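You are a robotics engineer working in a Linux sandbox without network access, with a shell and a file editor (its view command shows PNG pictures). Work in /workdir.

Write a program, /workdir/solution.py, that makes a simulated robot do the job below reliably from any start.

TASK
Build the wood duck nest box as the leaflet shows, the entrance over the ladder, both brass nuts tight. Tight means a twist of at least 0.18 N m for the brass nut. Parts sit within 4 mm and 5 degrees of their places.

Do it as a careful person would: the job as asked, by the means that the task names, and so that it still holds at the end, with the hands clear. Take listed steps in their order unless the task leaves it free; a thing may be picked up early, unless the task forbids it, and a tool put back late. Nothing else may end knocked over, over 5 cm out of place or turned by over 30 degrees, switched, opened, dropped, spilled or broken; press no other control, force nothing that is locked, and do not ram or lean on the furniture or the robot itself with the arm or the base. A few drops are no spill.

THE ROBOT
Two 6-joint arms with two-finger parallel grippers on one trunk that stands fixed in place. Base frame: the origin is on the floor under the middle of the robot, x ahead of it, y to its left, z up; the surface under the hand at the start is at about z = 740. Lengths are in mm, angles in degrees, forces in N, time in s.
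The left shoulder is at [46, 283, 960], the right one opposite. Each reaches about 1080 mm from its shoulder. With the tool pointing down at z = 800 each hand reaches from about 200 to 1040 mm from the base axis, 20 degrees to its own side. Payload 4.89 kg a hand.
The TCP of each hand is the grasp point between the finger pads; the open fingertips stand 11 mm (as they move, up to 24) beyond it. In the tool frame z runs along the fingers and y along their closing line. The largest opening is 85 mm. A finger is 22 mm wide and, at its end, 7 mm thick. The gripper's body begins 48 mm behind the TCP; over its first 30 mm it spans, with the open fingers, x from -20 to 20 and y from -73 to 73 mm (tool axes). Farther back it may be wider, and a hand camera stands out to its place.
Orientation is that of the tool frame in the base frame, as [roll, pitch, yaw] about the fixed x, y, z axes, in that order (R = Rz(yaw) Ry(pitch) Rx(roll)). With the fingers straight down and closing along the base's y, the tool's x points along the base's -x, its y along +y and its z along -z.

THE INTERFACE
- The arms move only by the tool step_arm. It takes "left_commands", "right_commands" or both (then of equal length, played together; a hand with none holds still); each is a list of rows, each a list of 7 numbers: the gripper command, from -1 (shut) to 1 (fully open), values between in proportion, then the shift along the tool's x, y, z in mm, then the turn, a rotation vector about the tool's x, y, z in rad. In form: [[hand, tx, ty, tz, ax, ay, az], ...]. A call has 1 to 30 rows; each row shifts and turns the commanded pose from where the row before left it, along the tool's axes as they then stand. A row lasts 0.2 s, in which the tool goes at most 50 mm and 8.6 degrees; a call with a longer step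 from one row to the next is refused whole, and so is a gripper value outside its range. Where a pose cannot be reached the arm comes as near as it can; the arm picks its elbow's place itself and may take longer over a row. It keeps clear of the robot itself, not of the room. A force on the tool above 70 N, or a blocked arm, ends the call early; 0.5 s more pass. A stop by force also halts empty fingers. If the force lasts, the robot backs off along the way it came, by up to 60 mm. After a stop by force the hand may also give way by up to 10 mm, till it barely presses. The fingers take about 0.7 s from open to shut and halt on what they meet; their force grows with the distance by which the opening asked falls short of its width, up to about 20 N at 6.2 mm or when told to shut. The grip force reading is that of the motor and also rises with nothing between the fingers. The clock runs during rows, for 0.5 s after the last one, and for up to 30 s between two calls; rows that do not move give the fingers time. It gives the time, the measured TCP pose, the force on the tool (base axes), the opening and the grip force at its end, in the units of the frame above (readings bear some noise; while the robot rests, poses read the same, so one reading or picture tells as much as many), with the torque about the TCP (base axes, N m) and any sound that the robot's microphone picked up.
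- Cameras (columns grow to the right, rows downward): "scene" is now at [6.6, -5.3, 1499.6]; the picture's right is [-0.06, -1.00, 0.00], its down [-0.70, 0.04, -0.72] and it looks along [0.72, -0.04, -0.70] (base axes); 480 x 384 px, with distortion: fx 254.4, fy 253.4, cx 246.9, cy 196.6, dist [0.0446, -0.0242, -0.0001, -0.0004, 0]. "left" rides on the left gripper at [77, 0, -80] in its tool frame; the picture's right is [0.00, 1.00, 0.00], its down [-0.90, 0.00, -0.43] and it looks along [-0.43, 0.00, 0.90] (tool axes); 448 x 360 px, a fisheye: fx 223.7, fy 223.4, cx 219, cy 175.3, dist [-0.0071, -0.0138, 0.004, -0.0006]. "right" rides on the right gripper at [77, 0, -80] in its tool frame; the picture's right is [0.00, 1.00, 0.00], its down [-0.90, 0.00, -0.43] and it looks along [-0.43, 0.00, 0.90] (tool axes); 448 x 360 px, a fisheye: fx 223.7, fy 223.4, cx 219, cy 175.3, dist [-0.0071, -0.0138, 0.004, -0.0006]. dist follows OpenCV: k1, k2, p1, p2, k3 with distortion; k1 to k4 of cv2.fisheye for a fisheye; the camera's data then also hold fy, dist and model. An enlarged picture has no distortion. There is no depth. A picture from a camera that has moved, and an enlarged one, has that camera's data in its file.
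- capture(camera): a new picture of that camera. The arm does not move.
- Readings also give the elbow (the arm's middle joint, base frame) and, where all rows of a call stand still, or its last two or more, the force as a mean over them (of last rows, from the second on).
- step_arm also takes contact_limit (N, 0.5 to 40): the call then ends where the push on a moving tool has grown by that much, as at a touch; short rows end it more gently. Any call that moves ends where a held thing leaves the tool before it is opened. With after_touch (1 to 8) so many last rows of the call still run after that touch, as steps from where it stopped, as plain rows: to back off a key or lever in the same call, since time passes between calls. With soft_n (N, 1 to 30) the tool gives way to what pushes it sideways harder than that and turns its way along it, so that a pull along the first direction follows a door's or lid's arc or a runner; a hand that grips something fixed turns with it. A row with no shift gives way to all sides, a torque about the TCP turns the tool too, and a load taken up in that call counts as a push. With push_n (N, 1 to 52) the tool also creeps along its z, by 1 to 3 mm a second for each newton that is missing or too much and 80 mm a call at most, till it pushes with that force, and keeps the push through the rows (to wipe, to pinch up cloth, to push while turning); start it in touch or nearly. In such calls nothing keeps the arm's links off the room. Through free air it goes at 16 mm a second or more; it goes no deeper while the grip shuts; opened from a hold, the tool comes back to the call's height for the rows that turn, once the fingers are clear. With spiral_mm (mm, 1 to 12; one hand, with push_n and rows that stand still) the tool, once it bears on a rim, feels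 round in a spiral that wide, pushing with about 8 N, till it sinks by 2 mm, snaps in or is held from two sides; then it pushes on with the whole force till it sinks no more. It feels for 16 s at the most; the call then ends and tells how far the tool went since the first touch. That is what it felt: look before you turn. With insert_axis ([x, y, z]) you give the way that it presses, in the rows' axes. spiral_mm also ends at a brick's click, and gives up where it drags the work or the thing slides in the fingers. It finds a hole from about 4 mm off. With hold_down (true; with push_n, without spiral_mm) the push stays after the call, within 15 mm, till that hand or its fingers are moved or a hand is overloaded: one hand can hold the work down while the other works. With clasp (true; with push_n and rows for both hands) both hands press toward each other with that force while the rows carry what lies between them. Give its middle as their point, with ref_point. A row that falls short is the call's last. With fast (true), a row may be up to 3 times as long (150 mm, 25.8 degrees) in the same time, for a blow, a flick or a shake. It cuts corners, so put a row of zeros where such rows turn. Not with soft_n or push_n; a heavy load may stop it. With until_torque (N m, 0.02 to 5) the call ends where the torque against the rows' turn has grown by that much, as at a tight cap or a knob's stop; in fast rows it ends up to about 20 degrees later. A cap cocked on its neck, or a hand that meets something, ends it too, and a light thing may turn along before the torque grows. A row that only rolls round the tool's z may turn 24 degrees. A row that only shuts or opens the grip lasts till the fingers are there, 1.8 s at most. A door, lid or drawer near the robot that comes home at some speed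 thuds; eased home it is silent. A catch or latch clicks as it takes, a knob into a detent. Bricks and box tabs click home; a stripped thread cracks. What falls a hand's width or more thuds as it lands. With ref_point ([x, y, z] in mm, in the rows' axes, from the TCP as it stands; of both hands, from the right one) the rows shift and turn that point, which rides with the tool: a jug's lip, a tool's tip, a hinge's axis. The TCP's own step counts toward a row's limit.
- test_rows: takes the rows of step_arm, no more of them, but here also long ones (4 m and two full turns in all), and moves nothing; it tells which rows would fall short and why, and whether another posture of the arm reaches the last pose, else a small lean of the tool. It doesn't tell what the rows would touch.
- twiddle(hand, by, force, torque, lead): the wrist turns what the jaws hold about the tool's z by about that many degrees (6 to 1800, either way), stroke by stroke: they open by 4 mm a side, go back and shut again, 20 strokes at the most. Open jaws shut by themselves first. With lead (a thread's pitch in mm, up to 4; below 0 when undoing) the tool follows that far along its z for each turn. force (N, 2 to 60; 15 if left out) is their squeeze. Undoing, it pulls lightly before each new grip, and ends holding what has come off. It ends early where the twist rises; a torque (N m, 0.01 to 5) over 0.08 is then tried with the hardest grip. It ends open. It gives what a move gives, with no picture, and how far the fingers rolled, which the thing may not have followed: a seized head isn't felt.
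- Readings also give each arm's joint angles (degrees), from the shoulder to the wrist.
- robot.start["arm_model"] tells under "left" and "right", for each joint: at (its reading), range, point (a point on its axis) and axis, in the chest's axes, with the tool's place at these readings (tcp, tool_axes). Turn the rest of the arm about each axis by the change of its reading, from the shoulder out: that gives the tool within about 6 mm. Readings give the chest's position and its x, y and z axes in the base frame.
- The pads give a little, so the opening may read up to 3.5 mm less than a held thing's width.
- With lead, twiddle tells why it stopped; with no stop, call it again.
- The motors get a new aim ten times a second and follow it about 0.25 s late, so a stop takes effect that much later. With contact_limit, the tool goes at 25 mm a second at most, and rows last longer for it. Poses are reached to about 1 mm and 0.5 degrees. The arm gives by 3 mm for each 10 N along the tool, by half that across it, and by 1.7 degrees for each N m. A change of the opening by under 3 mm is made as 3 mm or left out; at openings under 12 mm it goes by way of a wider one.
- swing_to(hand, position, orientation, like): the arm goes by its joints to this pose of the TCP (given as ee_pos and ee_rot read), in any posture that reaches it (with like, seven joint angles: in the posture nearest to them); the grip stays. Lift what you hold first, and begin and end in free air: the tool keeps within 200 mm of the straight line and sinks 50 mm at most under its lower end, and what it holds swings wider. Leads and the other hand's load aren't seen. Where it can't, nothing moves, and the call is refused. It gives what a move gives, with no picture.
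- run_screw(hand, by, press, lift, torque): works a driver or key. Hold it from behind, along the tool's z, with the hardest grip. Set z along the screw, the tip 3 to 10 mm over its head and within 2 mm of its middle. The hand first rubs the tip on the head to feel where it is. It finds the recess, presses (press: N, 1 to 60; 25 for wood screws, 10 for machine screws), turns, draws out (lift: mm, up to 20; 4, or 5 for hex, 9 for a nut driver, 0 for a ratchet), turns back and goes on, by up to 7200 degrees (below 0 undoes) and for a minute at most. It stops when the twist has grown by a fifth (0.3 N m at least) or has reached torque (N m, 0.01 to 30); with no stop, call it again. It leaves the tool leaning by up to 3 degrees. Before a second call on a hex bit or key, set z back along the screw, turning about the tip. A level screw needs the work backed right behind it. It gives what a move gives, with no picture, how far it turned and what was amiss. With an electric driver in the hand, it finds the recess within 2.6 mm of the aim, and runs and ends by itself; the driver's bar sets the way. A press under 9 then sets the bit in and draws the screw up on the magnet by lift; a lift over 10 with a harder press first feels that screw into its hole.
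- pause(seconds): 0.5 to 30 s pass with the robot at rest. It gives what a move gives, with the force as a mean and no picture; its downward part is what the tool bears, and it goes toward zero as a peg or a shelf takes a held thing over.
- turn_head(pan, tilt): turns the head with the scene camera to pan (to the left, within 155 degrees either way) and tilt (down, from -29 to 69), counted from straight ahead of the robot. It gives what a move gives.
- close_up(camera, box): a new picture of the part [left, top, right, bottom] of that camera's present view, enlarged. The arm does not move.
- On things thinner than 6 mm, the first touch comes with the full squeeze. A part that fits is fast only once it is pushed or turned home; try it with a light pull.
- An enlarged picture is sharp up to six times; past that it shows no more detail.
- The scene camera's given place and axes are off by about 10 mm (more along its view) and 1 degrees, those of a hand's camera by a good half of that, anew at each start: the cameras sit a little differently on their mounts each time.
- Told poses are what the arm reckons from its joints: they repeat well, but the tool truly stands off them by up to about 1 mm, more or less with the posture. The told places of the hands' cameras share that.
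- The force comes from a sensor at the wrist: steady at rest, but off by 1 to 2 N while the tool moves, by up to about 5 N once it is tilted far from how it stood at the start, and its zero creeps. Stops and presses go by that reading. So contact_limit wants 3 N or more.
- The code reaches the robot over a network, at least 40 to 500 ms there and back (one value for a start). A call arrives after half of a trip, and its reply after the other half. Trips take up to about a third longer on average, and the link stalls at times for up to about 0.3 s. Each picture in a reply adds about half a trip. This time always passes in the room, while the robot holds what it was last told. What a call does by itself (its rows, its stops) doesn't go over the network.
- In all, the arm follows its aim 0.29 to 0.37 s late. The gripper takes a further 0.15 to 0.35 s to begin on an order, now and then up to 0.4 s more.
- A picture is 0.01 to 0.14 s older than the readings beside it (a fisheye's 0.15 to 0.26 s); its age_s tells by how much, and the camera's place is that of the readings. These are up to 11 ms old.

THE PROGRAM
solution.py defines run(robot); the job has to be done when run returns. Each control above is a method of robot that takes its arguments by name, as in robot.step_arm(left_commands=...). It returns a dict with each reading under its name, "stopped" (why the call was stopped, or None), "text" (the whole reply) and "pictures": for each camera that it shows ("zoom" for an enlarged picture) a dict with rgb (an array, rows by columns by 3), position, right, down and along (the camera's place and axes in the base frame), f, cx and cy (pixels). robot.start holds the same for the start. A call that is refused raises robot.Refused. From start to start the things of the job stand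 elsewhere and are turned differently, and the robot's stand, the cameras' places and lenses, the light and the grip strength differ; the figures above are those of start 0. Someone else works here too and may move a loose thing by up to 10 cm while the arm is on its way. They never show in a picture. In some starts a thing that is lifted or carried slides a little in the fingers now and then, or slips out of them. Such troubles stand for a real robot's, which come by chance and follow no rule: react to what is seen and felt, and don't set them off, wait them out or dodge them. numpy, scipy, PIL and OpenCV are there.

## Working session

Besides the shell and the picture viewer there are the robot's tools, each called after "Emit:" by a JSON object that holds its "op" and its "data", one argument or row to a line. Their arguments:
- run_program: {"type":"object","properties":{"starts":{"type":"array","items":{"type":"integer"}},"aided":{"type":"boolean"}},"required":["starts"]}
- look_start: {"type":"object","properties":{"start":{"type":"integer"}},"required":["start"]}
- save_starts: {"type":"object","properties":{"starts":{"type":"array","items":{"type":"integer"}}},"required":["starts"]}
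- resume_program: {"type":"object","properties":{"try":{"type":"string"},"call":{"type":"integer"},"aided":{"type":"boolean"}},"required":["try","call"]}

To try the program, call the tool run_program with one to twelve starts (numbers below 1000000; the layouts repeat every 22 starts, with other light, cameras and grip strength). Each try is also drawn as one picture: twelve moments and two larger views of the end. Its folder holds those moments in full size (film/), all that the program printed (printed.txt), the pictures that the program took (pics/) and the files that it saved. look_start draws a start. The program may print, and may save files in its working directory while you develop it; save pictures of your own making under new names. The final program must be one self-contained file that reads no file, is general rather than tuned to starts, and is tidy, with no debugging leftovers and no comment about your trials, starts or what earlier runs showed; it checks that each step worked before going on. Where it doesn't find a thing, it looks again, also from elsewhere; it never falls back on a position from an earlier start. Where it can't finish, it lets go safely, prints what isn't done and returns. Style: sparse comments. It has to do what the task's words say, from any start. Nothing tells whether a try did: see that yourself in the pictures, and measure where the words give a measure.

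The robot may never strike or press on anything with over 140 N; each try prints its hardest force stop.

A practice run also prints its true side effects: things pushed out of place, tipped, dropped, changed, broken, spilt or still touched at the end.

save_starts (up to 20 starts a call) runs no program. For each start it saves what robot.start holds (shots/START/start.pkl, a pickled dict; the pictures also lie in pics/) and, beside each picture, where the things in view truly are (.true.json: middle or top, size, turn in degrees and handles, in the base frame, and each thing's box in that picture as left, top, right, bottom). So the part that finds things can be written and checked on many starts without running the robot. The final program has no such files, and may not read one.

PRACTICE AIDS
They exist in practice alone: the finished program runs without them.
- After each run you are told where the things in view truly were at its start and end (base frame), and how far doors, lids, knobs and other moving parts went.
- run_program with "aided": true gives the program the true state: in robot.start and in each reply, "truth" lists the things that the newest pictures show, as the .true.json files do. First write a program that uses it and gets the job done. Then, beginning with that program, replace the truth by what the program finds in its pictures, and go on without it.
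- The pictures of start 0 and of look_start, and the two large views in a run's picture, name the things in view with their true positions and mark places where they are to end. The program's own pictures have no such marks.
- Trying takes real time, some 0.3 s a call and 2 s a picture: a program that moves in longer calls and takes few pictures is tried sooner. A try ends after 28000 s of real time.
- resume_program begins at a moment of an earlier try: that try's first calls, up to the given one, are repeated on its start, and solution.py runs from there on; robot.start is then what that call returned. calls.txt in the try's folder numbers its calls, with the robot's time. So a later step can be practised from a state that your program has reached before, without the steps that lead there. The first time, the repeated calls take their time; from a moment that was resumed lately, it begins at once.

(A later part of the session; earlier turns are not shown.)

```bash
cd /workdir; cat src/c_vision.py src/d_seek.py
```

```text
# ---------------------------------------------------------------- pictures and model fitting

FRAME = np.array([p for p in itertools.product(np.linspace(-1, 1, 5), repeat=3) if np.isin(p, (-1, 1)).sum() > 1])


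def first_hit(origins, rays, bodies, slack=0.7):
    """At which multiple of its length each ray first meets one of the bodies."""
    out = np.full(len(rays), np.inf)
    for body in bodies:
        for pose, half in zip(body.pose @ body.shape.poses, body.shape.halves - slack):
            start, ray = (origins - pose[:3, 3]) @ pose[:3, :3], rays @ pose[:3, :3]
            ray = 1 / np.where(np.abs(ray) < 1e-6, 1e-6, ray)
            a, b = (-half - start) * ray, (half - start) * ray
            enter, leave = np.minimum(a, b).max(1), np.maximum(a, b).min(1)
            out = np.where((enter < leave) & (leave > 0), np.minimum(enter, out), out)
    return out


def pick(image, uv, mode=cv2.INTER_LINEAR):
    """The image's values at a table of pixels; 0 outside it."""
    uv = uv.astype(np.float32)
    return cv2.remap(image, uv[..., 0], uv[..., 1], mode)


class Camera:
    """pose is the error of the camera's mount, grey the table's colour as it sees it."""

    def __init__(self, name):
        self.name, self.pose, self.grey = name, np.eye(4), None
        self.spread = [10, 10, 12, 1, 1, 1] if name == "scene" else [4, 4, 5, 0.5, 0.5, 0.5]


class View:
    def __init__(self, picture, camera, gap=85.0):
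        self.camera, self.rgb = camera, picture["rgb"]
        self.model = picture.get("model", "pinhole")
        self.dist = picture.get("dist")
        self.focal = np.array([picture["f"], picture.get("fy", picture["f"])])
        self.centre = np.array([picture["cx"], picture["cy"]])
        axes = np.array([picture["right"], picture["down"], picture["along"]]).T
        self.told = frame(Rotation.from_matrix(axes).as_matrix(), picture["position"])
        self.tool = self.told @ inv(CAMERA)
        self.own = [] if camera.name == "scene" else [Body("gripper", fingers_shape(gap), self.tool)]

    @property
    def pose(self):
        return self.told @ self.camera.pose

    def pixels(self, P):
        k = self.dist
        if self.model == "fisheye":
            r = np.maximum(np.hypot(P[..., 0], P[..., 1]), 1e-6)
            t = np.arctan2(r, P[..., 2])
            u = t * t
            scale = t * (1 + u * (k[0] + u * (k[1] + u * (k[2] + u * k[3])))) / r
            return self.centre + self.focal * P[..., :2] * np.where(t < 1.4, scale, 1e3)[..., None]
        xy = P[..., :2] / np.maximum(P[..., 2:], 1e-3)
        if self.model == "radial":
            u = np.minimum((xy ** 2).sum(-1, keepdims=True), 2.0)
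            x, y = xy[..., :1], xy[..., 1:]
            xy = xy * (1 + u * (k[0] + u * (k[1] + u * k[4]))) + np.concatenate(
                [2 * k[2] * x * y + k[3] * (u + 2 * x * x), k[2] * (u + 2 * y * y) + 2 * k[3] * x * y], -1)
        return self.centre + self.focal * xy

    def project(self, P):
        return self.pixels(apply(inv(self.pose), P))

    def inside(self, uv, margin=3):
        h, w = self.rgb.shape[:2]
        ok = (uv >= margin).all(-1) & (uv[..., 0] < w - margin) & (uv[..., 1] < h - margin)
        if self.model == "fisheye":
            ok &= np.linalg.norm(uv - self.centre, axis=-1) < 216 - margin
        return ok

    def hidden(self, P, bodies):
        """Which points have one of the bodies between them and the camera."""
        return first_hit(self.pose[:3, 3], P - self.pose[:3, 3], list(bodies) + self.own) < 1

    def covered(self, uv, bodies):
        """Which pixels lie on or right beside one of the bodies."""
        mask = np.zeros(self.rgb.shape[:2], np.uint8)
        for body in list(bodies) + self.own:
            for pose, half in zip(inv(self.pose) @ body.pose @ body.shape.poses, body.shape.halves):
                P = apply(pose, FRAME * half)
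                P = P[P[:, 2] > np.maximum(5, 0.22 * np.hypot(P[:, 0], P[:, 1]))]
                if len(P) > 2:
                    cv2.fillConvexPoly(mask, cv2.convexHull(np.round(self.pixels(P)).astype(np.int32)), 1)
        return pick(cv2.dilate(mask, np.ones((3, 3))), uv, cv2.INTER_NEAREST) > 0

    def tones(self):
        return cv2.GaussianBlur(np.log(self.rgb.astype(np.float32) + 25), (0, 0), 0.7)

    def slopes(self):
        """For each pixel the tensor (xx, xy, yy) of its colour's slope, of size 1 at a clear edge."""
        gx, gy = (cv2.Sobel(self.tones, cv2.CV_32F, k, 1 - k, scale=0.25) for k in (1, 0))
        tensor = np.stack([(gx * gx).sum(2), (gx * gy).sum(2), (gy * gy).sum(2)], -1)
        size = np.sqrt(tensor[..., 0] + tensor[..., 2]) + 1e-6
        return tensor * (np.clip((size - 0.04) / 0.25, 0, 1) / size ** 2)[..., None]

    def sample(self, uv):
        uv = uv.astype(np.float32)
        return cv2.remap(self.tones, uv[..., 0], uv[..., 1], cv2.INTER_LINEAR, borderMode=cv2.BORDER_REPLICATE)


def edge_points(view, body, others, spacing=6.0):
    """Points on the body's edges that the view should show, with the edges' directions (body axes)."""
    edges = body.shape.edges
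    size = np.linalg.norm(edges[:, 1] - edges[:, 0], axis=1)
    fine = np.maximum(1, np.round(size / 1.2)).astype(int)
    which = np.repeat(np.arange(len(edges)), fine)
    part = (np.arange(len(which)) - np.repeat(np.cumsum(fine) - fine, fine) + 0.5) / fine[which]
    step = (edges[:, 1] - edges[:, 0])[which]
    P = edges[which, 0] + part[:, None] * step
    uv = view.project(apply(body.pose, P))
    run = np.linalg.norm(view.project(apply(body.pose, P + step / fine[which, None])) - uv, axis=1)
    run = np.where(view.inside(uv, 5), np.minimum(run, spacing), 0)
    clear = (np.minimum(part, 1 - part) * size[which] > 1.2) | (size[which] < 6.5)
    keep = (np.diff(np.floor(np.cumsum(run) / spacing), prepend=0) > 0) & clear
    P, step = P[keep], step[keep]
    seen = ~view.hidden(apply(body.pose, P), [body] + [b for b in others if b is not body])
    return P[seen], unit(step[seen])


def edge_geometry(view, pose, P, D):
    """Pixels, image normals and the gradient of the offset along the normal (camera axes)."""
    M = inv(view.pose) @ pose
    Q = apply(M, P)
    uv = view.pixels(Q)
    J = np.stack([(view.pixels(Q + 0.1 * e) - uv) * 10 for e in np.eye(3)], -1)
    along = unit(np.einsum("nij,nj->ni", J, D @ M[:3, :3].T))
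    normal = np.c_[-along[:, 1], along[:, 0]]
    return M, Q, uv, normal, np.einsum("ni,nij->nj", normal, J)


def edge_search(view, uv, normal, reach):
    """Offset (pixels) and strength of the likeliest colour step along each normal."""
    n = int(min(reach.max(), 45)) + 2
    s = np.arange(-n, n + 1.0)
    line = uv[:, None] + s[:, None] * normal[:, None]
    along = np.c_[normal[:, 1], -normal[:, 0]][:, None]
    tones = sum(view.sample(line + k * along) for k in (-2, 0, 2)) / 3
    slope = np.linalg.norm(tones[:, 2:] - tones[:, :-2], axis=2)
    left, mid, right = slope[:, :-2], slope[:, 1:-1], slope[:, 2:]
    s = s[2:-2]
    worth = np.sqrt(np.minimum(mid, 0.5)) * np.exp(-(s / reach[:, None]) ** 2)
    worth *= (mid >= left) & (mid > right) & (np.abs(s) <= reach[:, None])
    rows, best = np.arange(len(uv)), worth.argmax(1)
    left, mid, right = left[rows, best], mid[rows, best], right[rows, best]
    offset = s[best] + np.clip(0.5 * (right - left) / np.maximum(2 * mid - left - right, 1e-6), -0.5, 0.5)
    return offset, np.where(worth[rows, best] > 0, mid, 0)


def fit(views, loose, others=(), reach=6.0):
    """Moves bodies (and camera mounts) till their edges lie on those in the views.

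    loose maps each body or camera to its six prior spreads (mm, degrees; own axes).
    Returns for each body the share of its edge points that were found, and their number.
    """
    keys, first = list(loose), [k.pose for k in loose]
    spread = np.maximum(np.concatenate(list(loose.values())), 1e-4)
    bodies = [k for k in keys if isinstance(k, Body)]
    everything = bodies + [b for b in others if b not in bodies]
    moved = np.zeros(len(spread))
    reaches = [reach * 0.6 ** k for k in range(9) if reach * 0.6 ** k > 1.2] + [1.0, 1.0]
    for turn, span in enumerate(reaches):
        if turn in (0, len(reaches) - 2):
            points = [(v, b, *edge_points(v, b, everything)) for v in views for b in bodies]
            points = [p for p in points if len(p[2])]
        matches = []
        for view, body, P, D in points:
            _, _, uv, normal, slope = edge_geometry(view, body.pose, P, D)
            window = np.maximum(span * np.linalg.norm(slope, axis=1), 2.5)
            offset, strength = edge_search(view, uv, normal, window)
            matches.append((uv + offset[:, None] * normal, np.clip((strength - 0.03) / 0.12, 0, 1), window))
        for softness in (0.5, 0.35, 0.25):
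            H, b = np.diag(spread ** -2.0), -moved / spread ** 2
            found = {body: [0, 0] for body in bodies}
            for (view, body, P, D), (target, trust, window) in zip(points, matches):
                M, Q, uv, normal, slope = edge_geometry(view, body.pose, P, D)
                error = ((target - uv) * normal).sum(1)
                weight = trust / (1 + (error / (softness * window)) ** 2) ** 2 / (0.6 * window) ** 2
                own = slope @ M[:3, :3]
                J = np.zeros((len(P), len(spread)))
                k = 6 * keys.index(body)
                J[:, k:k + 6] = np.c_[own, np.radians(np.cross(P, own))]
                if view.camera in loose:
                    k = 6 * keys.index(view.camera)
                    J[:, k:k + 6] = -np.c_[slope, np.radians(np.cross(Q, slope))]
                H += J.T @ (J * weight[:, None])
                b += J.T @ (weight * error)
                close = np.abs(error) < np.maximum(1.2, 0.6 * np.linalg.norm(slope, axis=1))
                found[body][0] += int((close & (trust > 0.25)).sum())
                found[body][1] += len(P)
            moved += np.linalg.solve(H, b)
            for k, key in enumerate(keys):
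                key.pose = first[k] @ twist(moved[6 * k:6 * k + 6])
    return {body: (hits / max(count, 1), count) for body, (hits, count) in found.items()}


def steps(extent, step):
    n = int(extent / step + 0.5)
    return np.arange(-n, n + 1) * step


def across(normals):
    """Weights for a slope tensor that reward a slope along the normal and punish one across it."""
    x, y = normals[..., 0], normals[..., 1]
    return np.stack([1.3 * x * x - 0.3, 2.6 * x * y, 1.3 * y * y - 0.3], -1)


def sweep(view, body, others=(), **ranges):
    """Moves the body to the best of a grid of poses (x, y, z, roll, pitch, yaw; own axes)."""
    P, D = edge_points(view, body, others)
    if len(P) < 8:
        return 0.0
    P, D = P[::len(P) // 300 + 1], D[::len(P) // 300 + 1]
    x, y, z, roll, pitch, yaw = (ranges.get(k, [0.0]) for k in ("x", "y", "z", "roll", "pitch", "yaw"))
    moves = np.array(list(itertools.product(x, y, z)), float)
    grain = max([np.diff(v)[0] for v in (x, y, z) if len(v) > 1], default=1.0)
    slope = edge_geometry(view, body.pose, P, D)[4]
    blur = max(0.8, 0.45 * grain * np.median(np.linalg.norm(slope, axis=1)))
    tensor = cv2.GaussianBlur(view.slopes, (0, 0), blur)
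    best, start = -1.0, body.pose
    for turn in itertools.product(roll, pitch, yaw):
        turned = twist(np.r_[0, 0, 0, turn])
        form = across(edge_geometry(view, start @ turned, P, D)[3])
        for chunk in np.array_split(moves, len(moves) // 400 + 1):
            uv = view.project(apply(start, apply(turned, P) + chunk[:, None]))
            score = (pick(tensor, uv) * form).sum(2).mean(1)
            if score.max() > best:
                best, body.pose = score.max(), start @ shift(*chunk[score.argmax()]) @ turned
    return float(best)


def match(view, body):
    """The share of the body's edges that the view shows at best near its pose, and the pose where it does."""
    best = 0.0, body.pose
    for extent, depth, turn in ((39, 7, 0), (84, 28, 0), (84, 35, 2)):
        trial = body.at(body.pose)
        sweep(view, trial, x=steps(extent, 3), y=steps(extent, 3), z=steps(depth, 7), yaw=steps(turn, 2))
        sweep(view, trial, x=steps(4.5, 1.5), y=steps(3, 1.5), z=steps(6, 3), yaw=steps(2.4, 0.8))
        share = fit([view], {trial: [5, 5, 5, 1, 1, 1]}, reach=3.5)[trial][0]
        best = max(best, (share, trial.pose), key=lambda option: option[0])
        if share > 0.85:
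            break
    return best


def calibrate(views, body, spread):
    """Finds the body in the views of one camera, and from the differences the camera's mount; tells if it could."""
    camera, start = views[0].camera, body.pose
    matches = [(view, *match(view, body)) for view in views]
    seen = [(view, inv(view.pose) @ pose) for view, share, pose in matches if share > 0.78]
    if len(seen) < 2:
        return False
    prior = np.maximum(np.r_[spread, camera.spread], 1e-3)

    def misfit(v):
        errors = [untwist(inv(start @ twist(v[:6])) @ view.told @ twist(v[6:]) @ local) for view, local in seen]
        return np.r_[(np.array(errors) / [1, 1, 1, 0.4, 0.4, 0.2]).ravel(), v / prior]

    v = least_squares(misfit, np.zeros(12), x_scale=prior).x
    body.pose, camera.pose = start @ twist(v[:6]), twist(v[6:])
    return fit([view for view, _ in seen], {body: spread, camera: camera.spread}, reach=2.5)[body][0] > 0.72


# ---------------------------------------------------------------- finding a part in any attitude

class Seeker:
    """Scores many poses of a body at once against the colour and the edges that nothing else accounts for."""

    def __init__(self, views, body, others, table):
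        self.views, self.body, self.others, self.random = views, body, others, np.random.default_rng(0)
        self.centre, self.size = body.centre, np.ptp(body.shape.edges, axis=(0, 1)) / 2
        self.solids, self.ground = (Boxes.join([Boxes.of(b.shape, b.pose) for b in others + [table] if b.name != but])
                                    for but in ("rack", "leaflet"))
        self.sample_shape()
        self.maps = [self.evidence(view, table) for view in views]

    def sample_shape(self, count=120):
        """Points on the faces and edges, and the area or length that each shows toward all sides."""
        shape, random = self.body.shape, self.random
        areas = 8 * shape.halves.prod(1, keepdims=True) / shape.halves
        box, axis = np.divmod(random.choice(areas.size, count, p=areas.ravel() / areas.sum()), 3)
        normals = np.eye(3)[axis] * (-1.0) ** np.arange(count)[:, None]
        P = np.where(normals == 0, random.uniform(-1, 1, (count, 3)), normals) * shape.halves[box]
        self.faces = (shape.poses[box, :3, :3] @ P[..., None])[..., 0] + shape.poses[box, :3, 3]
        normals = (shape.poses[box, :3, :3] @ normals[..., None])[..., 0]
        runs = shape.edges[:, 1] - shape.edges[:, 0]
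        total = np.r_[0, np.cumsum(np.linalg.norm(runs, axis=1))]
        at = np.interp((np.arange(count) + 0.5) / count * total[-1], total, np.arange(len(total)))
        self.edges = shape.edges[at.astype(int), 0] + (at % 1)[:, None] * runs[at.astype(int)]
        self.along = unit(runs[at.astype(int)])
        k = np.arange(200) + 0.5
        z = 1 - k / 100
        self.sides = np.c_[np.sqrt(1 - z * z) * np.cos(2.4 * k), np.sqrt(1 - z * z) * np.sin(2.4 * k), z]
        P = np.tile(np.r_[self.faces, self.edges], (len(k), 1))
        free = first_hit(P, np.repeat(self.sides, 2 * count, axis=0), [self.body.at(np.eye(4))]) == np.inf
        free = free.reshape(len(k), 2, count)
        area, length = np.maximum(self.sides @ normals.T, 0) * free[:, 0], free[:, 1] * 1.0
        self.area, self.length = area / area.sum(1).mean(), length / length.sum(1).mean()

    def evidence(self, view, table):
        """Images of the depth of the known things, of the gain for covering a pixel and of the stray edges."""
        h, w = view.rgb.shape[:2]
        uv = np.stack(np.meshgrid(np.arange(w), np.arange(h)), -1)
        coarse = uv[1::3, 1::3].reshape(-1, 2)
        rays = np.c_[(coarse - view.centre) / view.focal, np.ones(len(coarse))] @ view.pose[:3, :3].T

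        def depth(bodies):
            hits = np.minimum(first_hit(view.pose[:3, 3], rays, bodies, 0), 9999).reshape(uv[1::3, 1::3].shape[:2])
            return cv2.resize(hits.astype(np.float32), (w, h), interpolation=cv2.INTER_NEAREST)

        alike = [b for b in self.others if b.kind and (b.kind.colour == self.body.kind.colour or b.kind is FLOOR)]
        new = ~view.covered(uv, alike) & (depth([table]) < 9999)
        gain = np.where(coloured(view, uv, self.body.kind.colour), new * 1.0, -1.0).astype(np.float32)
        stray = np.ones((h, w), np.uint8)
        for other in self.others:
            if len(other.shape.edges):
                for point in view.project(apply(other.pose, edge_points(view, other, self.others, 2.0)[0])):
                    cv2.circle(stray, np.round(point).astype(int).tolist(), 2, 0, -1)
        return depth(self.others + view.own), gain, view.slopes * stray[..., None]

    def blur(self, pixels):
        self.blurred = [(cv2.dilate(depth, np.ones((3, 3))), cv2.GaussianBlur(gain, (0, 0), pixels),
                         cv2.GaussianBlur(slopes, (0, 0), pixels) * pixels ** 0.5) for depth, gain, slopes in self.maps]

    def shown(self, view, depth, Q):
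        uv = view.pixels(Q)
        return uv, pick(depth, uv, cv2.INTER_NEAREST) > Q[..., 2] - 4

    def score(self, poses, edges=1.5):
        total = np.zeros(len(poses))
        for view, (depth, gain, slopes) in zip(self.views, self.blurred):
            for k in range(0, len(poses), 1000):
                M = inv(view.pose) @ poses[k:k + 1000]
                turn, place = M[:, :3, :3].transpose(0, 2, 1), M[:, None, :3, 3]
                side = (-(turn @ (self.centre @ turn + place[:, 0])[..., None])[..., 0] @ self.sides.T).argmax(1)
                uv, shown = self.shown(view, depth, self.faces @ turn + place)
                total[k:k + 1000] += (pick(gain, uv) * shown * self.area[side]).sum(1)
                if edges:
                    Q = self.edges @ turn + place
                    uv, shown = self.shown(view, depth, Q)
                    run = unit(view.pixels(Q + self.along @ turn) - uv)
                    found = (pick(slopes, uv) * across(run[..., ::-1] * (1, -1))).sum(2)
                    total[k:k + 1000] += edges * ((found - 0.12) * shown * self.length[side]).sum(1)
        return total / len(self.views)

    def sunk(self, poses):
        """How deep the body would stick in the other things."""
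        return np.maximum(-Boxes.of(self.body.shape, poses).distance(self.solids), 0)

    def rests(self, pose):
        return self.sunk(pose[None])[0] < 11 and Boxes.of(self.body.shape, pose[None]).distance(self.ground)[0] < 6

    def scatter(self, spot, count=24000):
        """Poses all round the spot, most where the views show the colour."""
        P = spot * (1, 1, 0) + self.random.uniform((-260, -260, TABLE), (260, 260, TABLE + 460), (400, 1000, 3))
        odds = np.exp(-(P[..., 2] - TABLE) / 150)
        for view, (depth, gain, _) in zip(self.views, self.blurred):
            uv, shown = self.shown(view, depth, apply(inv(view.pose), P))
            odds *= np.where(shown, np.exp(2 * pick(gain, uv)), 0.3)
        poses = np.tile(np.eye(4), (count, 1, 1))
        poses[:, :3, :3] = Rotation.from_quat(self.random.normal(size=(count, 4))).as_matrix()
        poses[:, :3, 3] = self.random.choice(P.reshape(-1, 3), count, p=odds.ravel() / odds.sum())
        return poses @ shift(*-self.centre)

    def climb(self, poses, step, tries):
        """Replaces each pose by the best of some near it."""
        arms = np.sqrt((self.size ** 2).sum() - self.size ** 2)
        spread = np.r_[1, 1, 1, np.degrees(1.3 / arms)] * step * min(1, self.size.max() / 40)
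        moves = self.random.normal(size=(tries, 6)) * spread * self.random.uniform(0.15, 1, (tries, 1))
        moves[0] = 0
        near = poses[:, None] @ (shift(*self.centre) @ twists(moves) @ shift(*-self.centre))
        scores = self.score(near.reshape(-1, 4, 4)).reshape(len(poses), tries)
        return near[np.arange(len(poses)), scores.argmax(1)], scores.max(1)

    def distinct(self, poses, scores, count):
        """The best poses, leaving out those that fill much the same space as a better one."""
        poses = poses[np.argsort(-scores)]
        R = poses[:, :3, :3]
        marks = np.c_[R @ self.centre + poses[:, :3, 3], (R * self.size @ R.transpose(0, 2, 1)).reshape(-1, 9)]
        twins = cKDTree(marks).query_pairs(self.size.max() / 12, output_type="ndarray")
        return np.delete(poses, twins[:, 1], axis=0)[:count]

    def candidates(self, spot):
        self.blur(6)
        poses = self.scatter(spot)
        poses = self.distinct(poses, self.score(poses, 0), 240)
        for step, pixels, keep in ((24, 6, 120), (16, 4, 60), (10, 3, 30), (6, 2, 12), (3, 1.2, 4)):
            self.blur(pixels)
            for _ in range(3):
                poses, scores = self.climb(poses, step, 4000 // len(poses))
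            poses = self.distinct(poses, scores - np.maximum(self.sunk(poses) - step / 2, 0) / 50, keep)
        flips = [shift(*self.centre) @ rot(axis, 180) @ shift(*-self.centre) for axis in "xy"]
        doubtful = [] if self.body.kind.middle else [self.body.pose, *poses[:2]]
        return list(poses) + [pose @ flip for pose in doubtful for flip in flips]


ADRIFT = [5, 5, 5, 3, 3, 3]


def agreement(views, body, others):
    """The edges found less those missed, with each view fitted by itself."""
    total = 0
    for view in views:
        trial = body.at(body.pose)
        share, count = fit([view], {trial: [2, 2, 1, 1, 1, 0]}, others, reach=3)[trial]
        total += (share - 0.45) * count / 500
    return total


def seek(views, body, others, area, spot, closely=False):
    """Moves the body to the pose near the spot, in any attitude, that the views bear out; tells if there is one."""
    near, far, right, left = area
    table = Body("table", cuboid((near, right, -60), (far, left, 0)), shift(z=TABLE))
    seeker, lying = Seeker(views, body, others, table), find(views, area, body.kind, others)
    best, merit = None, 0.08
    for pose in [body.pose] + ([lying.pose] if lying else []) + seeker.candidates(spot):
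        trial = body.at(pose)
        share, count = fit(views, {trial: ADRIFT}, others, reach=6)[trial]
        trial.face_up()
        if trial.pose[2, 2] > math.cos(7 / body.kind.half[0]) and abs(trial.pose[2, 3] - TABLE) < 4.5:
            trial.pose = levelled(trial.pose @ shift(*body.centre), TABLE)
            share, count = fit(views, {trial: LYING}, others, reach=3)[trial]
        score = agreement(views, trial, others) if closely else seeker.score(trial.pose[None])[0] * share
        if share > 0.58 and count > 20 and score > merit and seeker.rests(trial.pose):
            best, merit = trial.pose, score
    if best is not None:
        body.pose = best
    return best is not None
```

```bash
cd /workdir; cat src/b_shapes.py src/g_grips.py
```

```text
# ---------------------------------------------------------------- shapes of the kit and the gripper

LENGTH, THICK, HEIGHT = 250.0, 15.0, 110.0
WALL, NOTCH, CHAMFER = 97.5, 9.0, 3.0
PLATE, SOCKET = 19.0, 75.0
DOWEL, STUD = 68.0, 37.0
PITCH, RACK_BASE, RACK_SIDE = 44.0, 9.0, 335.0
RIDGE = PLATE + 3.5 * HEIGHT
FOOT = shift(0, SOCKET, PLATE)
ON_END = frame(np.array([[0.0, 1, 0], [0, 0, 1], [1, 0, 0]])) @ shift(100, 0, -9)


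class Shape:
    """Edges to look for in pictures, and boxes (poses, half sizes) that hide things and can be run into."""

    def __init__(self, edges=(), poses=(), halves=()):
        self.edges = np.array(edges, float).reshape(-1, 2, 3)
        self.poses = np.array(poses, float).reshape(-1, 4, 4)
        self.halves = np.array(halves, float).reshape(-1, 3)

    def __add__(self, other):
        return Shape(np.r_[self.edges, other.edges], np.r_[self.poses, other.poses], np.r_[self.halves, other.halves])

    def at(self, M):
        return Shape(apply(M, self.edges), M @ self.poses, self.halves)


def together(shapes):
    return sum(shapes, Shape())


def loop(points):
    return Shape([(points[i - 1], points[i]) for i in range(len(points))])


def rectangle(x, y, z):
    return loop([(-x, -y, z), (x, -y, z), (x, y, z), (-x, y, z)])


def ellipse(rx, ry, z, n):
    t = np.arange(n) * 2 * np.pi / n
    grow = 2 / (1 + math.cos(np.pi / n))
    return loop(np.c_[grow * rx * np.cos(t), grow * ry * np.sin(t), np.full(n, z)])


def cuboid(low, high):
    return Shape((), shift(*np.add(low, high) / 2), np.subtract(high, low) / 2)


def solid(x, y, z0, z1):
    return cuboid((-x, -y, z0), (x, y, z1))


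def block(x, y, z0, z1):
    posts = [((a, b, z0), (a, b, z1)) for a in (-x, x) for b in (-y, y)]
    return rectangle(x, y, z0) + rectangle(x, y, z1) + Shape(posts) + solid(x, y, z0, z1)


def cylinder(r, z0, z1):
    return together(solid(0.97 * r, 0.26 * r, z0, z1).at(rot("z", a)) for a in range(0, 180, 30))


def disc(r, z0, z1):
    return ellipse(r, r, z0, 16) + ellipse(r, r, z1, 16) + cylinder(r, z0, z1)


def pair(shape, x):
    return shape.at(shift(-x)) + shape.at(shift(x))


def board(height, below, above):
    end, t, deep = LENGTH / 2, THICK / 2, HEIGHT / 4
    a, b = WALL - NOTCH, WALL + NOTCH

    def rim(z, inward, notched):
        if not notched:
            return [(end, z)]
        c, d = z + inward * CHAMFER, z + inward * deep
        return [(a - CHAMFER, z), (a, c), (a, d), (b, d), (b, c), (b + CHAMFER, z), (end, z)]

    half = rim(0, 1, below) + rim(height, -1, above)[::-1]
    outline = half + [(-x, z) for x, z in half[::-1]]
    faces = together(loop([(x, y, z) for x, z in outline]) for y in (-t, t))
    across = Shape([((x, -t, z), (x, t, z)) for x, z in outline if abs(x) in (a, b, end)])
    return (faces + across + solid(a, t, 0, height) + solid(end, t, deep * below, height - deep * above)
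            + pair(solid((end - b) / 2, t, 0, height), (end + b) / 2))


def peg(r, top, z0, z1):
    return ellipse(top, top, z1, 8) + solid(r, r, z0, z1 - 1.5)


def fingertip(gap):
    """How far the fingertips stand beyond the TCP."""
    return math.sqrt(57.5 ** 2 - (gap / 2 - 5.7) ** 2) - 33


def fingers_shape(gap):
    g, tip = gap / 2, fingertip(gap)
    finger = (cuboid((-11.5, g, tip - 40), (11.5, g + 8, tip)) + cuboid((-14, g, tip - 50), (14, g + 14, tip - 10))
              + cuboid((-15, g, tip - 64), (15, g + 31, tip - 35)) + cuboid((-20, g, tip - 70), (20, g + 12, tip - 40))
              + cuboid((-15, g, -65), (15, min(g + 42, 74), tip - 56)))
    return finger + finger.at(rot("z", 180)) + solid(20, max(g + 31, 62), -85, -48)


HAND_BODY = (solid(21, 44, -95, -48) + solid(38, 38, -140, -88) + cuboid((-58, -18, -108), (-30, 18, -66))
             + cuboid((58, -17, -106), (96, 17, -70)) + cuboid((36, -7, -120), (62, 7, -95)))
RACK = solid(76, 153, 0, RACK_BASE) + pair(solid(9.5, 153, 0, 29.5), 55)

# half: the outline's half sides; level: the height it shows at; period: the turn that leaves it alike (0: any);
# middle: the height of its middle if it is alike upside down
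Kind = collections.namedtuple("Kind", "name shape colour half level period middle", defaults=[None])
BOARD = Kind("wall board", board(HEIGHT, True, True), "cedar", (125, 7.5), 20, 180, HEIGHT / 2)
ENTRANCE = BOARD._replace(name="entrance board", shape=BOARD.shape + together(
    ellipse(50, 38.5, y, 28).at(shift(z=55) @ rot("x", 90)) for y in (-7.5, 7.5)))
TOP_BOARD = BOARD._replace(name="top board", middle=None, shape=(
    board(HEIGHT / 2, True, False) + pair(peg(4, 2.5, 55, 73), DOWEL) + peg(3, 2, 55, 55 + STUD)))
FLOOR = Kind("floor", block(125, 125, 0, PLATE)
             + pair(board(HEIGHT / 2, False, True).at(flat(0, 0, PLATE, 90)), WALL)
             + (block(31.8, 11.8, PLATE, 44) + rectangle(25.6, 5.6, 44)).at(shift(y=SOCKET)),
             "cedar", (125, 125), 25, 360)
LADDER = Kind("ladder", block(100, 25, 4, 14)
              + together(block(4, 25, z, z + 4).at(shift(23.1 * k - 52.2)) for k in range(7) for z in (0, 14)),
              "pale", (100, 25), 12, 360, 9)
STANDING = LADDER.shape.at(ON_END)
ROOF = Kind("roof half", block(140, 64, 0, 12) + block(64.5, 10, 12, 31) + pair(ellipse(4.6, 4.6, 12, 10), WALL),
            "green", (140, 64), 8, 180)
BATTEN = Kind("batten", block(140, 22.1, 0, 12) + together(pair(ellipse(3.6, 3.6, z, 10), WALL) for z in (0, 12)),
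              "pale", (140, 22), 9, 180, 6)
NUT = Kind("nut", disc(14, 4, 15) + disc(7.3, 0, 4) + together(ellipse(3.2, 3.2, z, 8) for z in (0, 15)),
           "brass", (14, 14), 10, 0)


def slot(side, k):
    """Where the k-th board from the middle of the table stands in its rack."""
    return shift(0, side * (k - 3) * PITCH, RACK_BASE)


def full_rack(side):
    return RACK + together((BOARD if k < 6 else TOP_BOARD).shape.at(slot(side, k)) for k in range(7))


def either_side_up(kind):
    return [np.eye(4)] + ([shift(z=2 * kind.middle) @ rot("x", 180)] if kind.middle else [])


def tipped(kind):
    """How a board lies on either face, or a nut on its rim."""
    middle = np.ptp(kind.shape.edges[..., 2]) / 2
    return [shift(z=kind.half[1]) @ rot("x", turn) @ flat(0, 0, -middle, spin)
            for turn in (90, -90) for spin in ([0] if kind.period else range(0, 180, 30))]


class Body:
    def __init__(self, name, shape, pose, kind=None):
        self.name, self.shape, self.pose, self.kind = name, shape, pose, kind

    @classmethod
    def of(cls, kind, pose):
        return cls(kind.name, kind.shape, pose, kind)

    def at(self, pose):
        return Body(self.name, self.shape, pose, self.kind)

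    @property
    def centre(self):
        """The middle of its outline, in its own axes."""
        return (self.shape.edges.max((0, 1)) + self.shape.edges.min((0, 1))) / 2

    @property
    def level(self):
        return self.pose[2, 2] > 1 - 1e-8

    def face_up(self):
        self.pose = max((self.pose @ flip for flip in either_side_up(self.kind)), key=lambda M: M[2, 2])


# ---------------------------------------------------------------- ways to hold the parts

# poses: the tool's, in the part's axes; width: the part's, between the pads; opening: that of the approach
Grips = collections.namedtuple("Grips", "poses costs width opening")
Plan = collections.namedtuple("Plan", "hand grips grip goal")
HOVER = 55.0


def raised(tools, distance):
    """Tool poses drawn up in the plane of the pads."""
    closing, out = tools[..., :3, 1], tools.copy()
    out[..., :3, 3] += distance * unit(UP - closing[..., 2:] * closing)
    return out


def in_sight(grip, marks):
    x, _, z = apply(inv(grip), marks).T
    return ((x > 22) & (x - 77 < 0.29 * (z + 80))).any()


def pinches(shape, width, opening, lowest, spots, tilts, yaws=(0, 180), marks=None, axes=(np.eye(4),), scale=45):
    """Grips at the spots along x of the axes, with the fingertips down to lowest; best deep and with a mark in sight."""
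    poses, costs = [], []
    for base, x, z, yaw, tilt in itertools.product(axes, spots, np.ravel(lowest), yaws, tilts):
        lean = math.radians(tilt)
        pose = (base @ flat(x, 0, z + 6 * math.cos(lean) + 11 * abs(math.sin(lean)), yaw) @ rot("y", tilt) @ DOWN
                @ shift(z=6 - fingertip(width)))
        poses.append(pose)
        costs.append((x / scale) ** 2 + (z - np.min(lowest)) / 2 + (marks is not None and not in_sight(pose, marks)) * 2.0)
    poses = np.array(poses)
    free = Boxes.of(fingers_shape(opening) + HAND_BODY, poses).distance(Boxes.of(shape, np.eye(4))) > 1
    return Grips(poses[free], np.array(costs)[free], width, opening)


def biting(grips, depth):
    """Those grips on a board whose pads reach that far beyond its middle plane."""
    y = grips.poses[:, 1]
    keep = (y[:, 3] + fingertip(grips.width) * y[:, 2]) * np.sign(y[:, 2]) + 11 * np.abs(y[:, 0]) > depth
    return grips._replace(poses=grips.poses[keep], costs=grips.costs[keep])


def presses(body):
    """Ways to set both fingertips on a part that lies flat."""
    height = apply(body.pose, body.shape.edges)[..., 2].max() - TABLE
    top, rim = (12, 42) if body.kind is ROOF else (height, 0)
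    gap, length = 22 if body.kind.colour == "pale" else 60, body.kind.half[0]
    spots = [flat(x, -rim, 0, 90) for x in steps(length - 50, 30)] + [shift(20 - length)]
    spots += [flat(42 - length, 0, 0, yaw) for yaw in steps(45, 15)]
    lying, poses, costs = inv(body.pose) @ levelled(body.pose @ shift(*body.centre), TABLE + top), [], []
    if height < 35 and body.kind is not NUT:
        for side, spot, tilt in itertools.product((0, 180), spots, (20, 28, 36, 44)):
            poses.append(lying @ rot("z", side) @ spot @ shift(z=11 * math.sin(math.radians(tilt)))
                         @ rot("y", -tilt) @ DOWN @ shift(z=-fingertip(gap)))
            costs.append(10 + abs(spot[0, 3]) / 45 + abs(tilt - 28) / 16)
    return Grips(np.reshape(poses, (-1, 4, 4)), np.array(costs), 0, gap)


def both_ends(x, z):
    return [(-x, 0, z), (x, 0, z)]


def ends_up(z):
    return [shift(z=z) @ rot("y", turn) for turn in (90, -90)]


WALL_GRIPS = pinches(BOARD.shape, THICK, 30, HEIGHT - 29, steps(66, 11), steps(42, 7), marks=both_ends(106, HEIGHT))
TOP_GRIPS = pinches(TOP_BOARD.shape, THICK, 30, 35, steps(45, 3), steps(42, 7), marks=both_ends(106, 55))
LADDER_GRIPS = pinches(LADDER.shape, 50, 66, 2.5, steps(75, 15), steps(60, 5), marks=[(-100, 0, 9)])
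PLUMB_GRIPS = pinches(STANDING.at(FOOT), 18, 64, 176, [0], steps(30, 10), axes=[FOOT])
ROOF_GRIPS = pinches(ROOF.shape, 20, 38, 14.5, steps(40, 10), steps(42, 7), marks=both_ends(WALL + 6, 12))
BATTEN_GRIPS = pinches(BATTEN.shape, 44, 60, 2, steps(40, 10), steps(35, 7), marks=both_ends(WALL + 6, 12))
NUT_GRIPS = pinches(NUT.shape, 28, 42, 2, [0], steps(50, 5), range(0, 360, 15))
UPRIGHT_GRIPS = pinches(NUT.shape, 28, 46, 2, [0], [0], range(0, 360, 15))
FLOOR_GRIPS = pinches(FLOOR.shape, THICK, 34, 22, steps(60, 20), steps(45, 15),
                      axes=[flat(x, 0, PLATE, 90) for x in (-WALL, WALL)])

# For parts that have fallen: a board by a corner tab, its stud, its edges or an end, a nut by its faces.
ASKEW = [side * tilt for side in (1, -1) for tilt in (35, 45, 55, 65, 78, 90)]
TAB = LENGTH / 2 - WALL - NOTCH
TAB_GRIPS = pinches(BOARD.shape, TAB, 24, (87, 94), steps(7, 3.5), [*steps(24, 12), *ASKEW], scale=7, axes=[
    flip @ flat(side * (LENGTH - TAB) / 2, 0, 0, 90) for side in (1, -1) for flip in either_side_up(BOARD)])
STUD_GRIPS = biting(pinches(TOP_BOARD.shape, 6, 22, 60, steps(7.5, 1.5), ASKEW, scale=7, axes=[rot("z", 90)]), 4.4)
EDGE_GRIPS = pinches(TOP_BOARD.shape, 55, 68, -4, (-40, -20, 20, 40), steps(40, 10), axes=[
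    shift(z=27.5) @ rot("x", turn) for turn in (90, -90)])
END_GRIPS = pinches(BOARD.shape, THICK, 30, 88, steps(15, 15), ASKEW, axes=ends_up(HEIGHT / 2))
TOP_END_GRIPS = pinches(TOP_BOARD.shape, THICK, 30, 92, steps(10, 10), ASKEW, axes=ends_up(40))
BOSS_GRIPS = pinches(NUT.shape, 28, 42, 1.5, [0], steps(50, 10), range(0, 360, 15), axes=[shift(z=15) @ rot("x", 180)])
FACE_GRIPS = pinches(NUT.shape, 15, 28, (-8, -3), [0], [0], axes=[
    shift(z=7.5) @ rot("z", yaw) @ rot("x", 90) for yaw in range(0, 360, 15)])
HOLDS = {
    BOARD.name: [WALL_GRIPS, TAB_GRIPS, END_GRIPS],
    ENTRANCE.name: [WALL_GRIPS, TAB_GRIPS, END_GRIPS],
    TOP_BOARD.name: [TOP_GRIPS, STUD_GRIPS, TOP_END_GRIPS, EDGE_GRIPS],
    LADDER.name: [LADDER_GRIPS],
    ROOF.name: [ROOF_GRIPS],
    BATTEN.name: [BATTEN_GRIPS],
    NUT.name: [NUT_GRIPS, BOSS_GRIPS, FACE_GRIPS],
}
```

```bash
cd /workdir; cat dev/hook.py dev/fitlog.py dev/lib.py dev/x2.py dev/t_redo.py; cat runs/024_start82/printed.txt | tail -40; ls runs/024_start82
```

```text
if QUICK:
    def _tighten(self, hand, grip):
        self.release(hand, shift(z=22) @ self.tool(hand))
    Job.tighten = _tighten
if DROPS:
    _play = Job.play
    def _dropping(self, hand, poses, opening=None, rest=0, **options):
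        rnd = LOG.setdefault('rnd', np.random.default_rng(int(self.start['pictures']['scene']['rgb'].sum()) + SEED))
        body = self.held[hand] and self.held[hand][0]
        if body and body.kind is not FLOOR and not options and len(poses) > 9 and LOG.get('dropped') != LOG['k'] and LOG['k'] in DROP_STEPS and rnd.random() < DROPS * (1 if 'board' in body.name else 2):
            LOG['dropped'] = LOG['k']
            row = int(min(3 + rnd.exponential(5), len(poses) - 1))
            _play(self, hand, poses[:row], opening)
            say('  LETTING GO (test) of', body.name, 'row', row, 'of', len(poses), _v(body.pose[:3, 3]), f'{yaw_of(body.pose):.0f}')
            self.held[hand] = None
            self.grip(hand, self.ajar[hand] + 10)
            try:
                self.play(hand, poses[row:row + 3], rest=3)
            except Exception:
                pass
            self.grip(hand, 0)
            raise Lost('test drop')
        return _play(self, hand, poses, opening, rest, **options)
    Job.play = _dropping
from lib import *
import io, zlib, __main__
OLD={'WALL_BOARD':BOARD.shape,'ENTRANCE':ENTRANCE.shape,'TOP_BOARD':TOP_BOARD.shape}
class U(pickle.Unpickler):
    old=False
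    def persistent_load(s,n): return None if n=='ROBOT' else OLD[n] if s.old and n in OLD else globals().get(n)
    def find_class(s,m,n): return globals()[n] if n in ('Shape','Body','Camera','View','Arm','Job','Plan','Boxes','Kind','Grips') else super().find_class(m,n)
def loads(b,old=False):
    u=U(io.BytesIO(zlib.decompress(b))); u.old=old; return u.load()
def fits(run):
    out=[]
    with open(f'/workdir/runs/{run}/fits.pkl','rb') as f:
        while True:
            try: n,b=pickle.load(f)
            except EOFError: return out
            out.append((n,*loads(b,run<'018')))
def truths(run):
    T={}
    with open(f'/workdir/runs/{run}/log.pkl','rb') as f:
        n=0
        while True:
            try: name,kw,res=pickle.load(f)
            except EOFError: return T
            T[n]=res.get('truth') or []; n+=1
def mend(bodies):
    for b in bodies:
        for k in (BOARD,ENTRANCE,TOP_BOARD):
            if b.name==k.name: b.kind=k
import sys, glob, pickle, time, json
sys.path.insert(0,'/workdir/dev')
from logs import *; from mont import mont
for _f in sorted(glob.glob('/workdir/src/[a-y]_*.py')): exec(compile(open(_f).read(),_f,'exec'))
np.set_printoptions(precision=2,suppress=True,linewidth=170)
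def mkviews(run, mounts=None):
    cams={c:Camera(c) for c in ('left','right','scene')}
    for c in cams:
        if mounts: cams[c].pose=mounts[c]
    V=[]
    for p in pics(run):
        v=View(p,cams[p['cam']],p['state'].get(p['cam']+'_finger_gap',85)); v.n=p['n']; v.truth=p['truth']; v.state=p['state']; V.append(v)
    return V
RUNS=['006_start0','006_start2','006_start4']+[f'007_start{s}' for s in (1,5,7,9,10,12,13,14,15,16,17,18)]
def overlay(v, bodies, others=(), k=2):
    im=cv2.resize(v.rgb[...,::-1].copy(),None,fx=k,fy=k,interpolation=cv2.INTER_CUBIC)
    for b in bodies:
        P,D=edge_points(v,b,list(bodies)+list(others))
        if not len(P): continue
        _,_,uv,nrm,sl=edge_geometry(v,b.pose,P,D)
        off,st=edge_search(v,uv,nrm,np.full(len(P),3.))
        for p,o,s in zip(uv,off,st):
            cv2.circle(im,tuple(np.round(((p+.5)*k-.5)*8).astype(int)),9,(0,255,0) if abs(o)<1.2 and s>.06 else (255,0,255),-1,cv2.LINE_AA,3)
    return im
def rectify(v, M, W, H, s):
    a,b=np.meshgrid(np.arange(-W*s,W*s)/s,np.arange(-H*s,H*s)/s)
    uv=v.project(apply(M,np.stack([a,-b,a*0],-1))).astype('f4')
    o=cv2.remap(v.rgb[...,::-1].copy(),uv[...,0],uv[...,1],cv2.INTER_CUBIC)
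    for k in range(-W//10*10,W+1,10): cv2.line(o,(int((k+W)*s),0),(int((k+W)*s),8 if k%50 else 20),(255,255,255))
    for k in range(-H//10*10,H+1,10): cv2.line(o,(0,int((k+H)*s)),(8 if k%50 else 20,int((k+H)*s)),(255,255,255))
    return o
DEBUG=True
from fitlog import *
def crop(v,b,others,S=260,R=26):
    c=v.project(apply(b.pose,b.centre)); r=np.linalg.norm(v.project(apply(b.pose,b.centre)+v.pose[:3,0]*R)-c)
    k=S/(2*r); A=np.array([[k,0,S/2-k*c[0]],[0,k,S/2-k*c[1]]])
    im=cv2.warpAffine(np.ascontiguousarray(v.rgb[...,::-1]),A,(S,S),flags=cv2.INTER_CUBIC); o=im.copy()
    for p in v.project(apply(b.pose,edge_points(v,b,others,3.0)[0])): cv2.circle(o,np.round(A@np.r_[p,1]).astype(int).tolist(),1,(255,0,0),-1)
    return o
if __name__=='__main__':
  rows=[]
  for a in sys.argv[1:]:
    run,n=a.split(':')
    views,body,others,area,spot=loads(open(f'../runs/{run}/seek{n}.bin','rb').read())
    ok=seek(views,body,others,area,spot); print(a,ok,apply(body.pose,body.centre).round(1),body.pose[:3,2].round(2))
    ims=[crop(v,body,others,200,30) for v in views]; ims+=[ims[0]*0]*(3-len(ims))
    rows.append(np.hstack(ims))
  rows+=[rows[0]*0]*(len(rows)%2)
  cv2.imwrite('v/a.png',np.vstack([np.hstack(rows[i:i+2]) for i in range(0,len(rows),2)]))
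"""t_redo.py RUN:STEP:SEEK ... : plans on from the pose found in that seek (fake robot)"""
import sys; ARGS=sys.argv[1:]; sys.argv=['x']
from t_step import *
import io,contextlib
def at_seek(run,k,n):
    job=resume(run,k); job.shunned=[]
    views,body,others,area,spot=fitlog.loads(open(f'/workdir/runs/{run}/seek{n}.bin','rb').read())
    line=[l for l in open(f'/workdir/runs/{run}/printed.txt') if l.startswith(f'{n:4d}   SEEK')][0]
    g=lambda key:np.array(line.split(f' {key} [')[1].split(']')[0].split(),float)
    x,z=unit(g('x')),unit(g('z')); y=unit(np.cross(z,x)); R=np.c_[np.cross(y,z),y,z]
    pose=frame(R,g('middle')-R@body.shape.edges.reshape(-1,3).mean(0))
    same=[t for t in job.things if t.name==body.name]
    if body.kind is NUT and len(same)<len([o for o in others if o.name=='nut'])+1:
        b=[t for t in job.nuts.values() if t not in job.things][0]; job.things.append(b)
    else: b=max(same,key=lambda t:min([np.abs(t.pose-o.pose).max() for o in others if o.name==body.name],default=0))
    b.pose=pose
    return job,b,views
if __name__=='__main__':
  for a in ARGS:
    run,k,n=a.split(':'); k=int(k); job,b,views=at_seek(run,k,int(n)); t=time.time()
    job.persist=lambda b,a:a()
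    print(a,play(job,k,k+1),round(time.time()-t),'s',' | '.join(job.log),flush=True)
  38   took nut NUT_GRIPS left at [705.1 82.0 740.0] 0 [-0.00 0.00 1.00] grip [-0.4 1.5 26.8] [0.02 -0.08 -1.00] off [-0.2 -0.0 -0.4 0.0 -0.1 0.3] gap 28.1
  40   LETTING GO (test) of nut row 6 of 21 [735.8 297.8 892.6] -0
  41    SOUND ['heard: thud']
test drop: trying again
  49   SEEK nut False spot [736 298 760] middle [705.0 82.7 746.1] -0 x [1.00 -0.00 0.00] z [-0.00 0.00 1.00]
  55   SEEK nut False spot [736 298 760] middle [705.0 82.7 746.1] -0 x [1.00 -0.00 0.00] z [-0.00 0.00 1.00]
  61   SEEK nut False spot [716 318 773] middle [705.0 82.7 746.1] -0 x [1.00 -0.00 0.00] z [-0.00 0.00 1.00]
  67   SEEK nut False spot [996 318 760] middle [705.0 82.7 746.1] -0 x [1.00 -0.00 0.00] z [-0.00 0.00 1.00]
  74   SEEK nut False spot [716 -17 760] middle [705.0 82.7 746.1] -0 x [1.00 -0.00 0.00] z [-0.00 0.00 1.00]
  81   SEEK nut False spot [716 653 760] middle [705.0 82.7 746.1] -0 x [1.00 -0.00 0.00] z [-0.00 0.00 1.00]
  89   SEEK nut False spot [996 -17 760] middle [705.0 82.7 746.1] -0 x [1.00 -0.00 0.00] z [-0.00 0.00 1.00]
  96   SEEK nut False spot [996 653 760] middle [705.0 82.7 746.1] -0 x [1.00 -0.00 0.00] z [-0.00 0.00 1.00]
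 103   SEEK nut False spot [716 -352 760] middle [705.0 82.7 746.1] -0 x [1.00 -0.00 0.00] z [-0.00 0.00 1.00]
 109   SEEK nut True spot [996 -352 760] middle [793.3 -293.7 763.4] 53 x [0.58 0.76 0.28] z [-0.03 -0.33 0.94]
 115   SEEK nut False spot [793 -294 765] middle [793.3 -293.7 763.4] 53 x [0.58 0.76 0.28] z [-0.03 -0.33 0.94]
the nut was not found: it may show once the racks are empty
 118    fit ladder [0.2 -1.2 0.0 -0.0 -0.0 1.5] 0.26/578
the ladder is not where it was: trying again
 124   SEEK ladder True spot [686 222 760] middle [677.5 204.2 749.0] -82 x [0.13 -0.99 0.00] z [-0.00 0.00 1.00]
 126    fit ladder [0.6 -0.3 0.0 0.0 -0.0 0.0] 0.81/578
 129   took ladder LADDER_GRIPS left at [675.1 219.4 740.0] -82 [-0.00 0.00 1.00] grip [10.7 0.0 25.2] [-0.71 0.00 -0.71] off [0.2 0.0 -0.6 0.0 0.3 -0.0] gap 49.9
 131    fit ladder [-0.5 0.0 2.5 -0.1 -0.4 0.0] 0.74/404
 131    fit ladder [-0.1 -0.1 -0.1 0.0 0.7 0.1] 0.86/400
 131    fit floor [-0.4 0.6 -0.0 0.0 -0.0 -0.1] 0.89/493
 133    step_arm left {'contact_limit': 6} [884.4 109.1 895.3] F [-0.2 -2.1 1.4] gap 49.9 -> CONTACT | 
 134    step_arm left {'push_n': 8, 'spiral_mm': 4} [883.0 110.9 871.0] F [-1.1 -1.7 6.2] gap 49.9 -> stopped in row 4 (left hand): it sank and bears again, or is held from two sides; the commanded pose is now the measured one | 
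 134   seat True [-0.0 1.6 0.7 -0.4 0.1 -0.4] box [982.5 117.6 740.0] 95.0
 137    fit ladder [0.5 -0.3 0.1 -0.1 0.0 -0.1] 0.70/411
 137   installed ladder [0.8 0.9 0.0 0.0 0.0 -0.5]
 137 == 2 bringing the floor within reach  t=386 real=64152
 139    fit floor [1.3 0.1 0.0 -0.0 0.0 -0.3] 0.62/793
 142   took floor FLOOR_GRIPS left at [982.3 118.9 740.0] 95 [0.00 0.00 1.00] grip [97.5 4.8 67.5] [-0.00 -0.26 -0.97] off [0.2 0.0 0.3 -0.4 0.1 -0.0] gap 14.8
 147    fit floor [0.2 -0.4 0.0 -0.0 0.0 0.1] 0.71/857
 147 == 3 standing the ladder upright  t=409 real=64186
 149    fit ladder [0.3 -0.8 -0.0 -0.2 -0.0 0.0] 0.75/282 | floor [0.1 -1.1 -0.0 0.0 -0.0 -0.0] 0.84/397
 154    fit ladder [0.6 -0.8 0.0 -0.4 0.1 -0.1] 0.78/287 | floor [0.3 -0.5 -0.0 0.0 -0.0 -0.0] 0.90/394
 159    fit ladder [0.3 -0.7 -0.0 -0.1 0.0 0.0] 0.73/292 | floor [-0.0 -0.1 -0.0 0.0 -0.0 0.1] 0.88/401
 164    fit ladder [0.1 -0.6 0.0 -0.0 -0.0 -0.1] 0.76/290 | floor [-0.1 -0.2 -0.0 0.0 -0.0 0.0] 0.85/399
PADDING--------------------------------------------------------------------------------------------------------------------------------------------------------------------------------------------------------------------------------------------------------------------------------------------------------------------------------------------------------------------------------------------------------------------------------------------------------------------------------------------------------------------------------------------------------------------------------------------------------------------------------------------------------------------------------------------------------------------------------------------------------------------------------------------------------------------------------------------------------------------------------------------------------------------------------------------------------------------------------------------------------------------------------------------------------------------------------------------------------------------------------------------------------------------------------------------------------------------------------------------------------------------------------------------------------------------------------------------------------------------------------------------------------------------------------------------------------------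--------------------------------------------------------------------------------------------------------------------------------------------------------------------------------------------------------------------------------------------------------------------------------------------------------------------------------------------------------------------------------------------------------------------------------------------------------------------------------------------------------------------------------------------------------------------------------------------------------------------------------------------------------------------------------------------------------------------------------------------------------------------------------------------------------------------------------------------------------------------------------------------------------------------------------------------------------------------------------------------------------------------------------------------------------------------------------------------------------------------------------------
 169 FAILED the ladder does not stand upright
calls.txt
check0.bin
check1.bin
check2.bin
check3.bin
film
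film.png
fits.pkl
log.pkl
pics
printed.txt
seek103.bin
seek109.bin
seek115.bin
seek124.bin
seek49.bin
seek55.bin
seek61.bin
seek67.bin
seek74.bin
seek81.bin
seek89.bin
seek96.bin
solution.py
```

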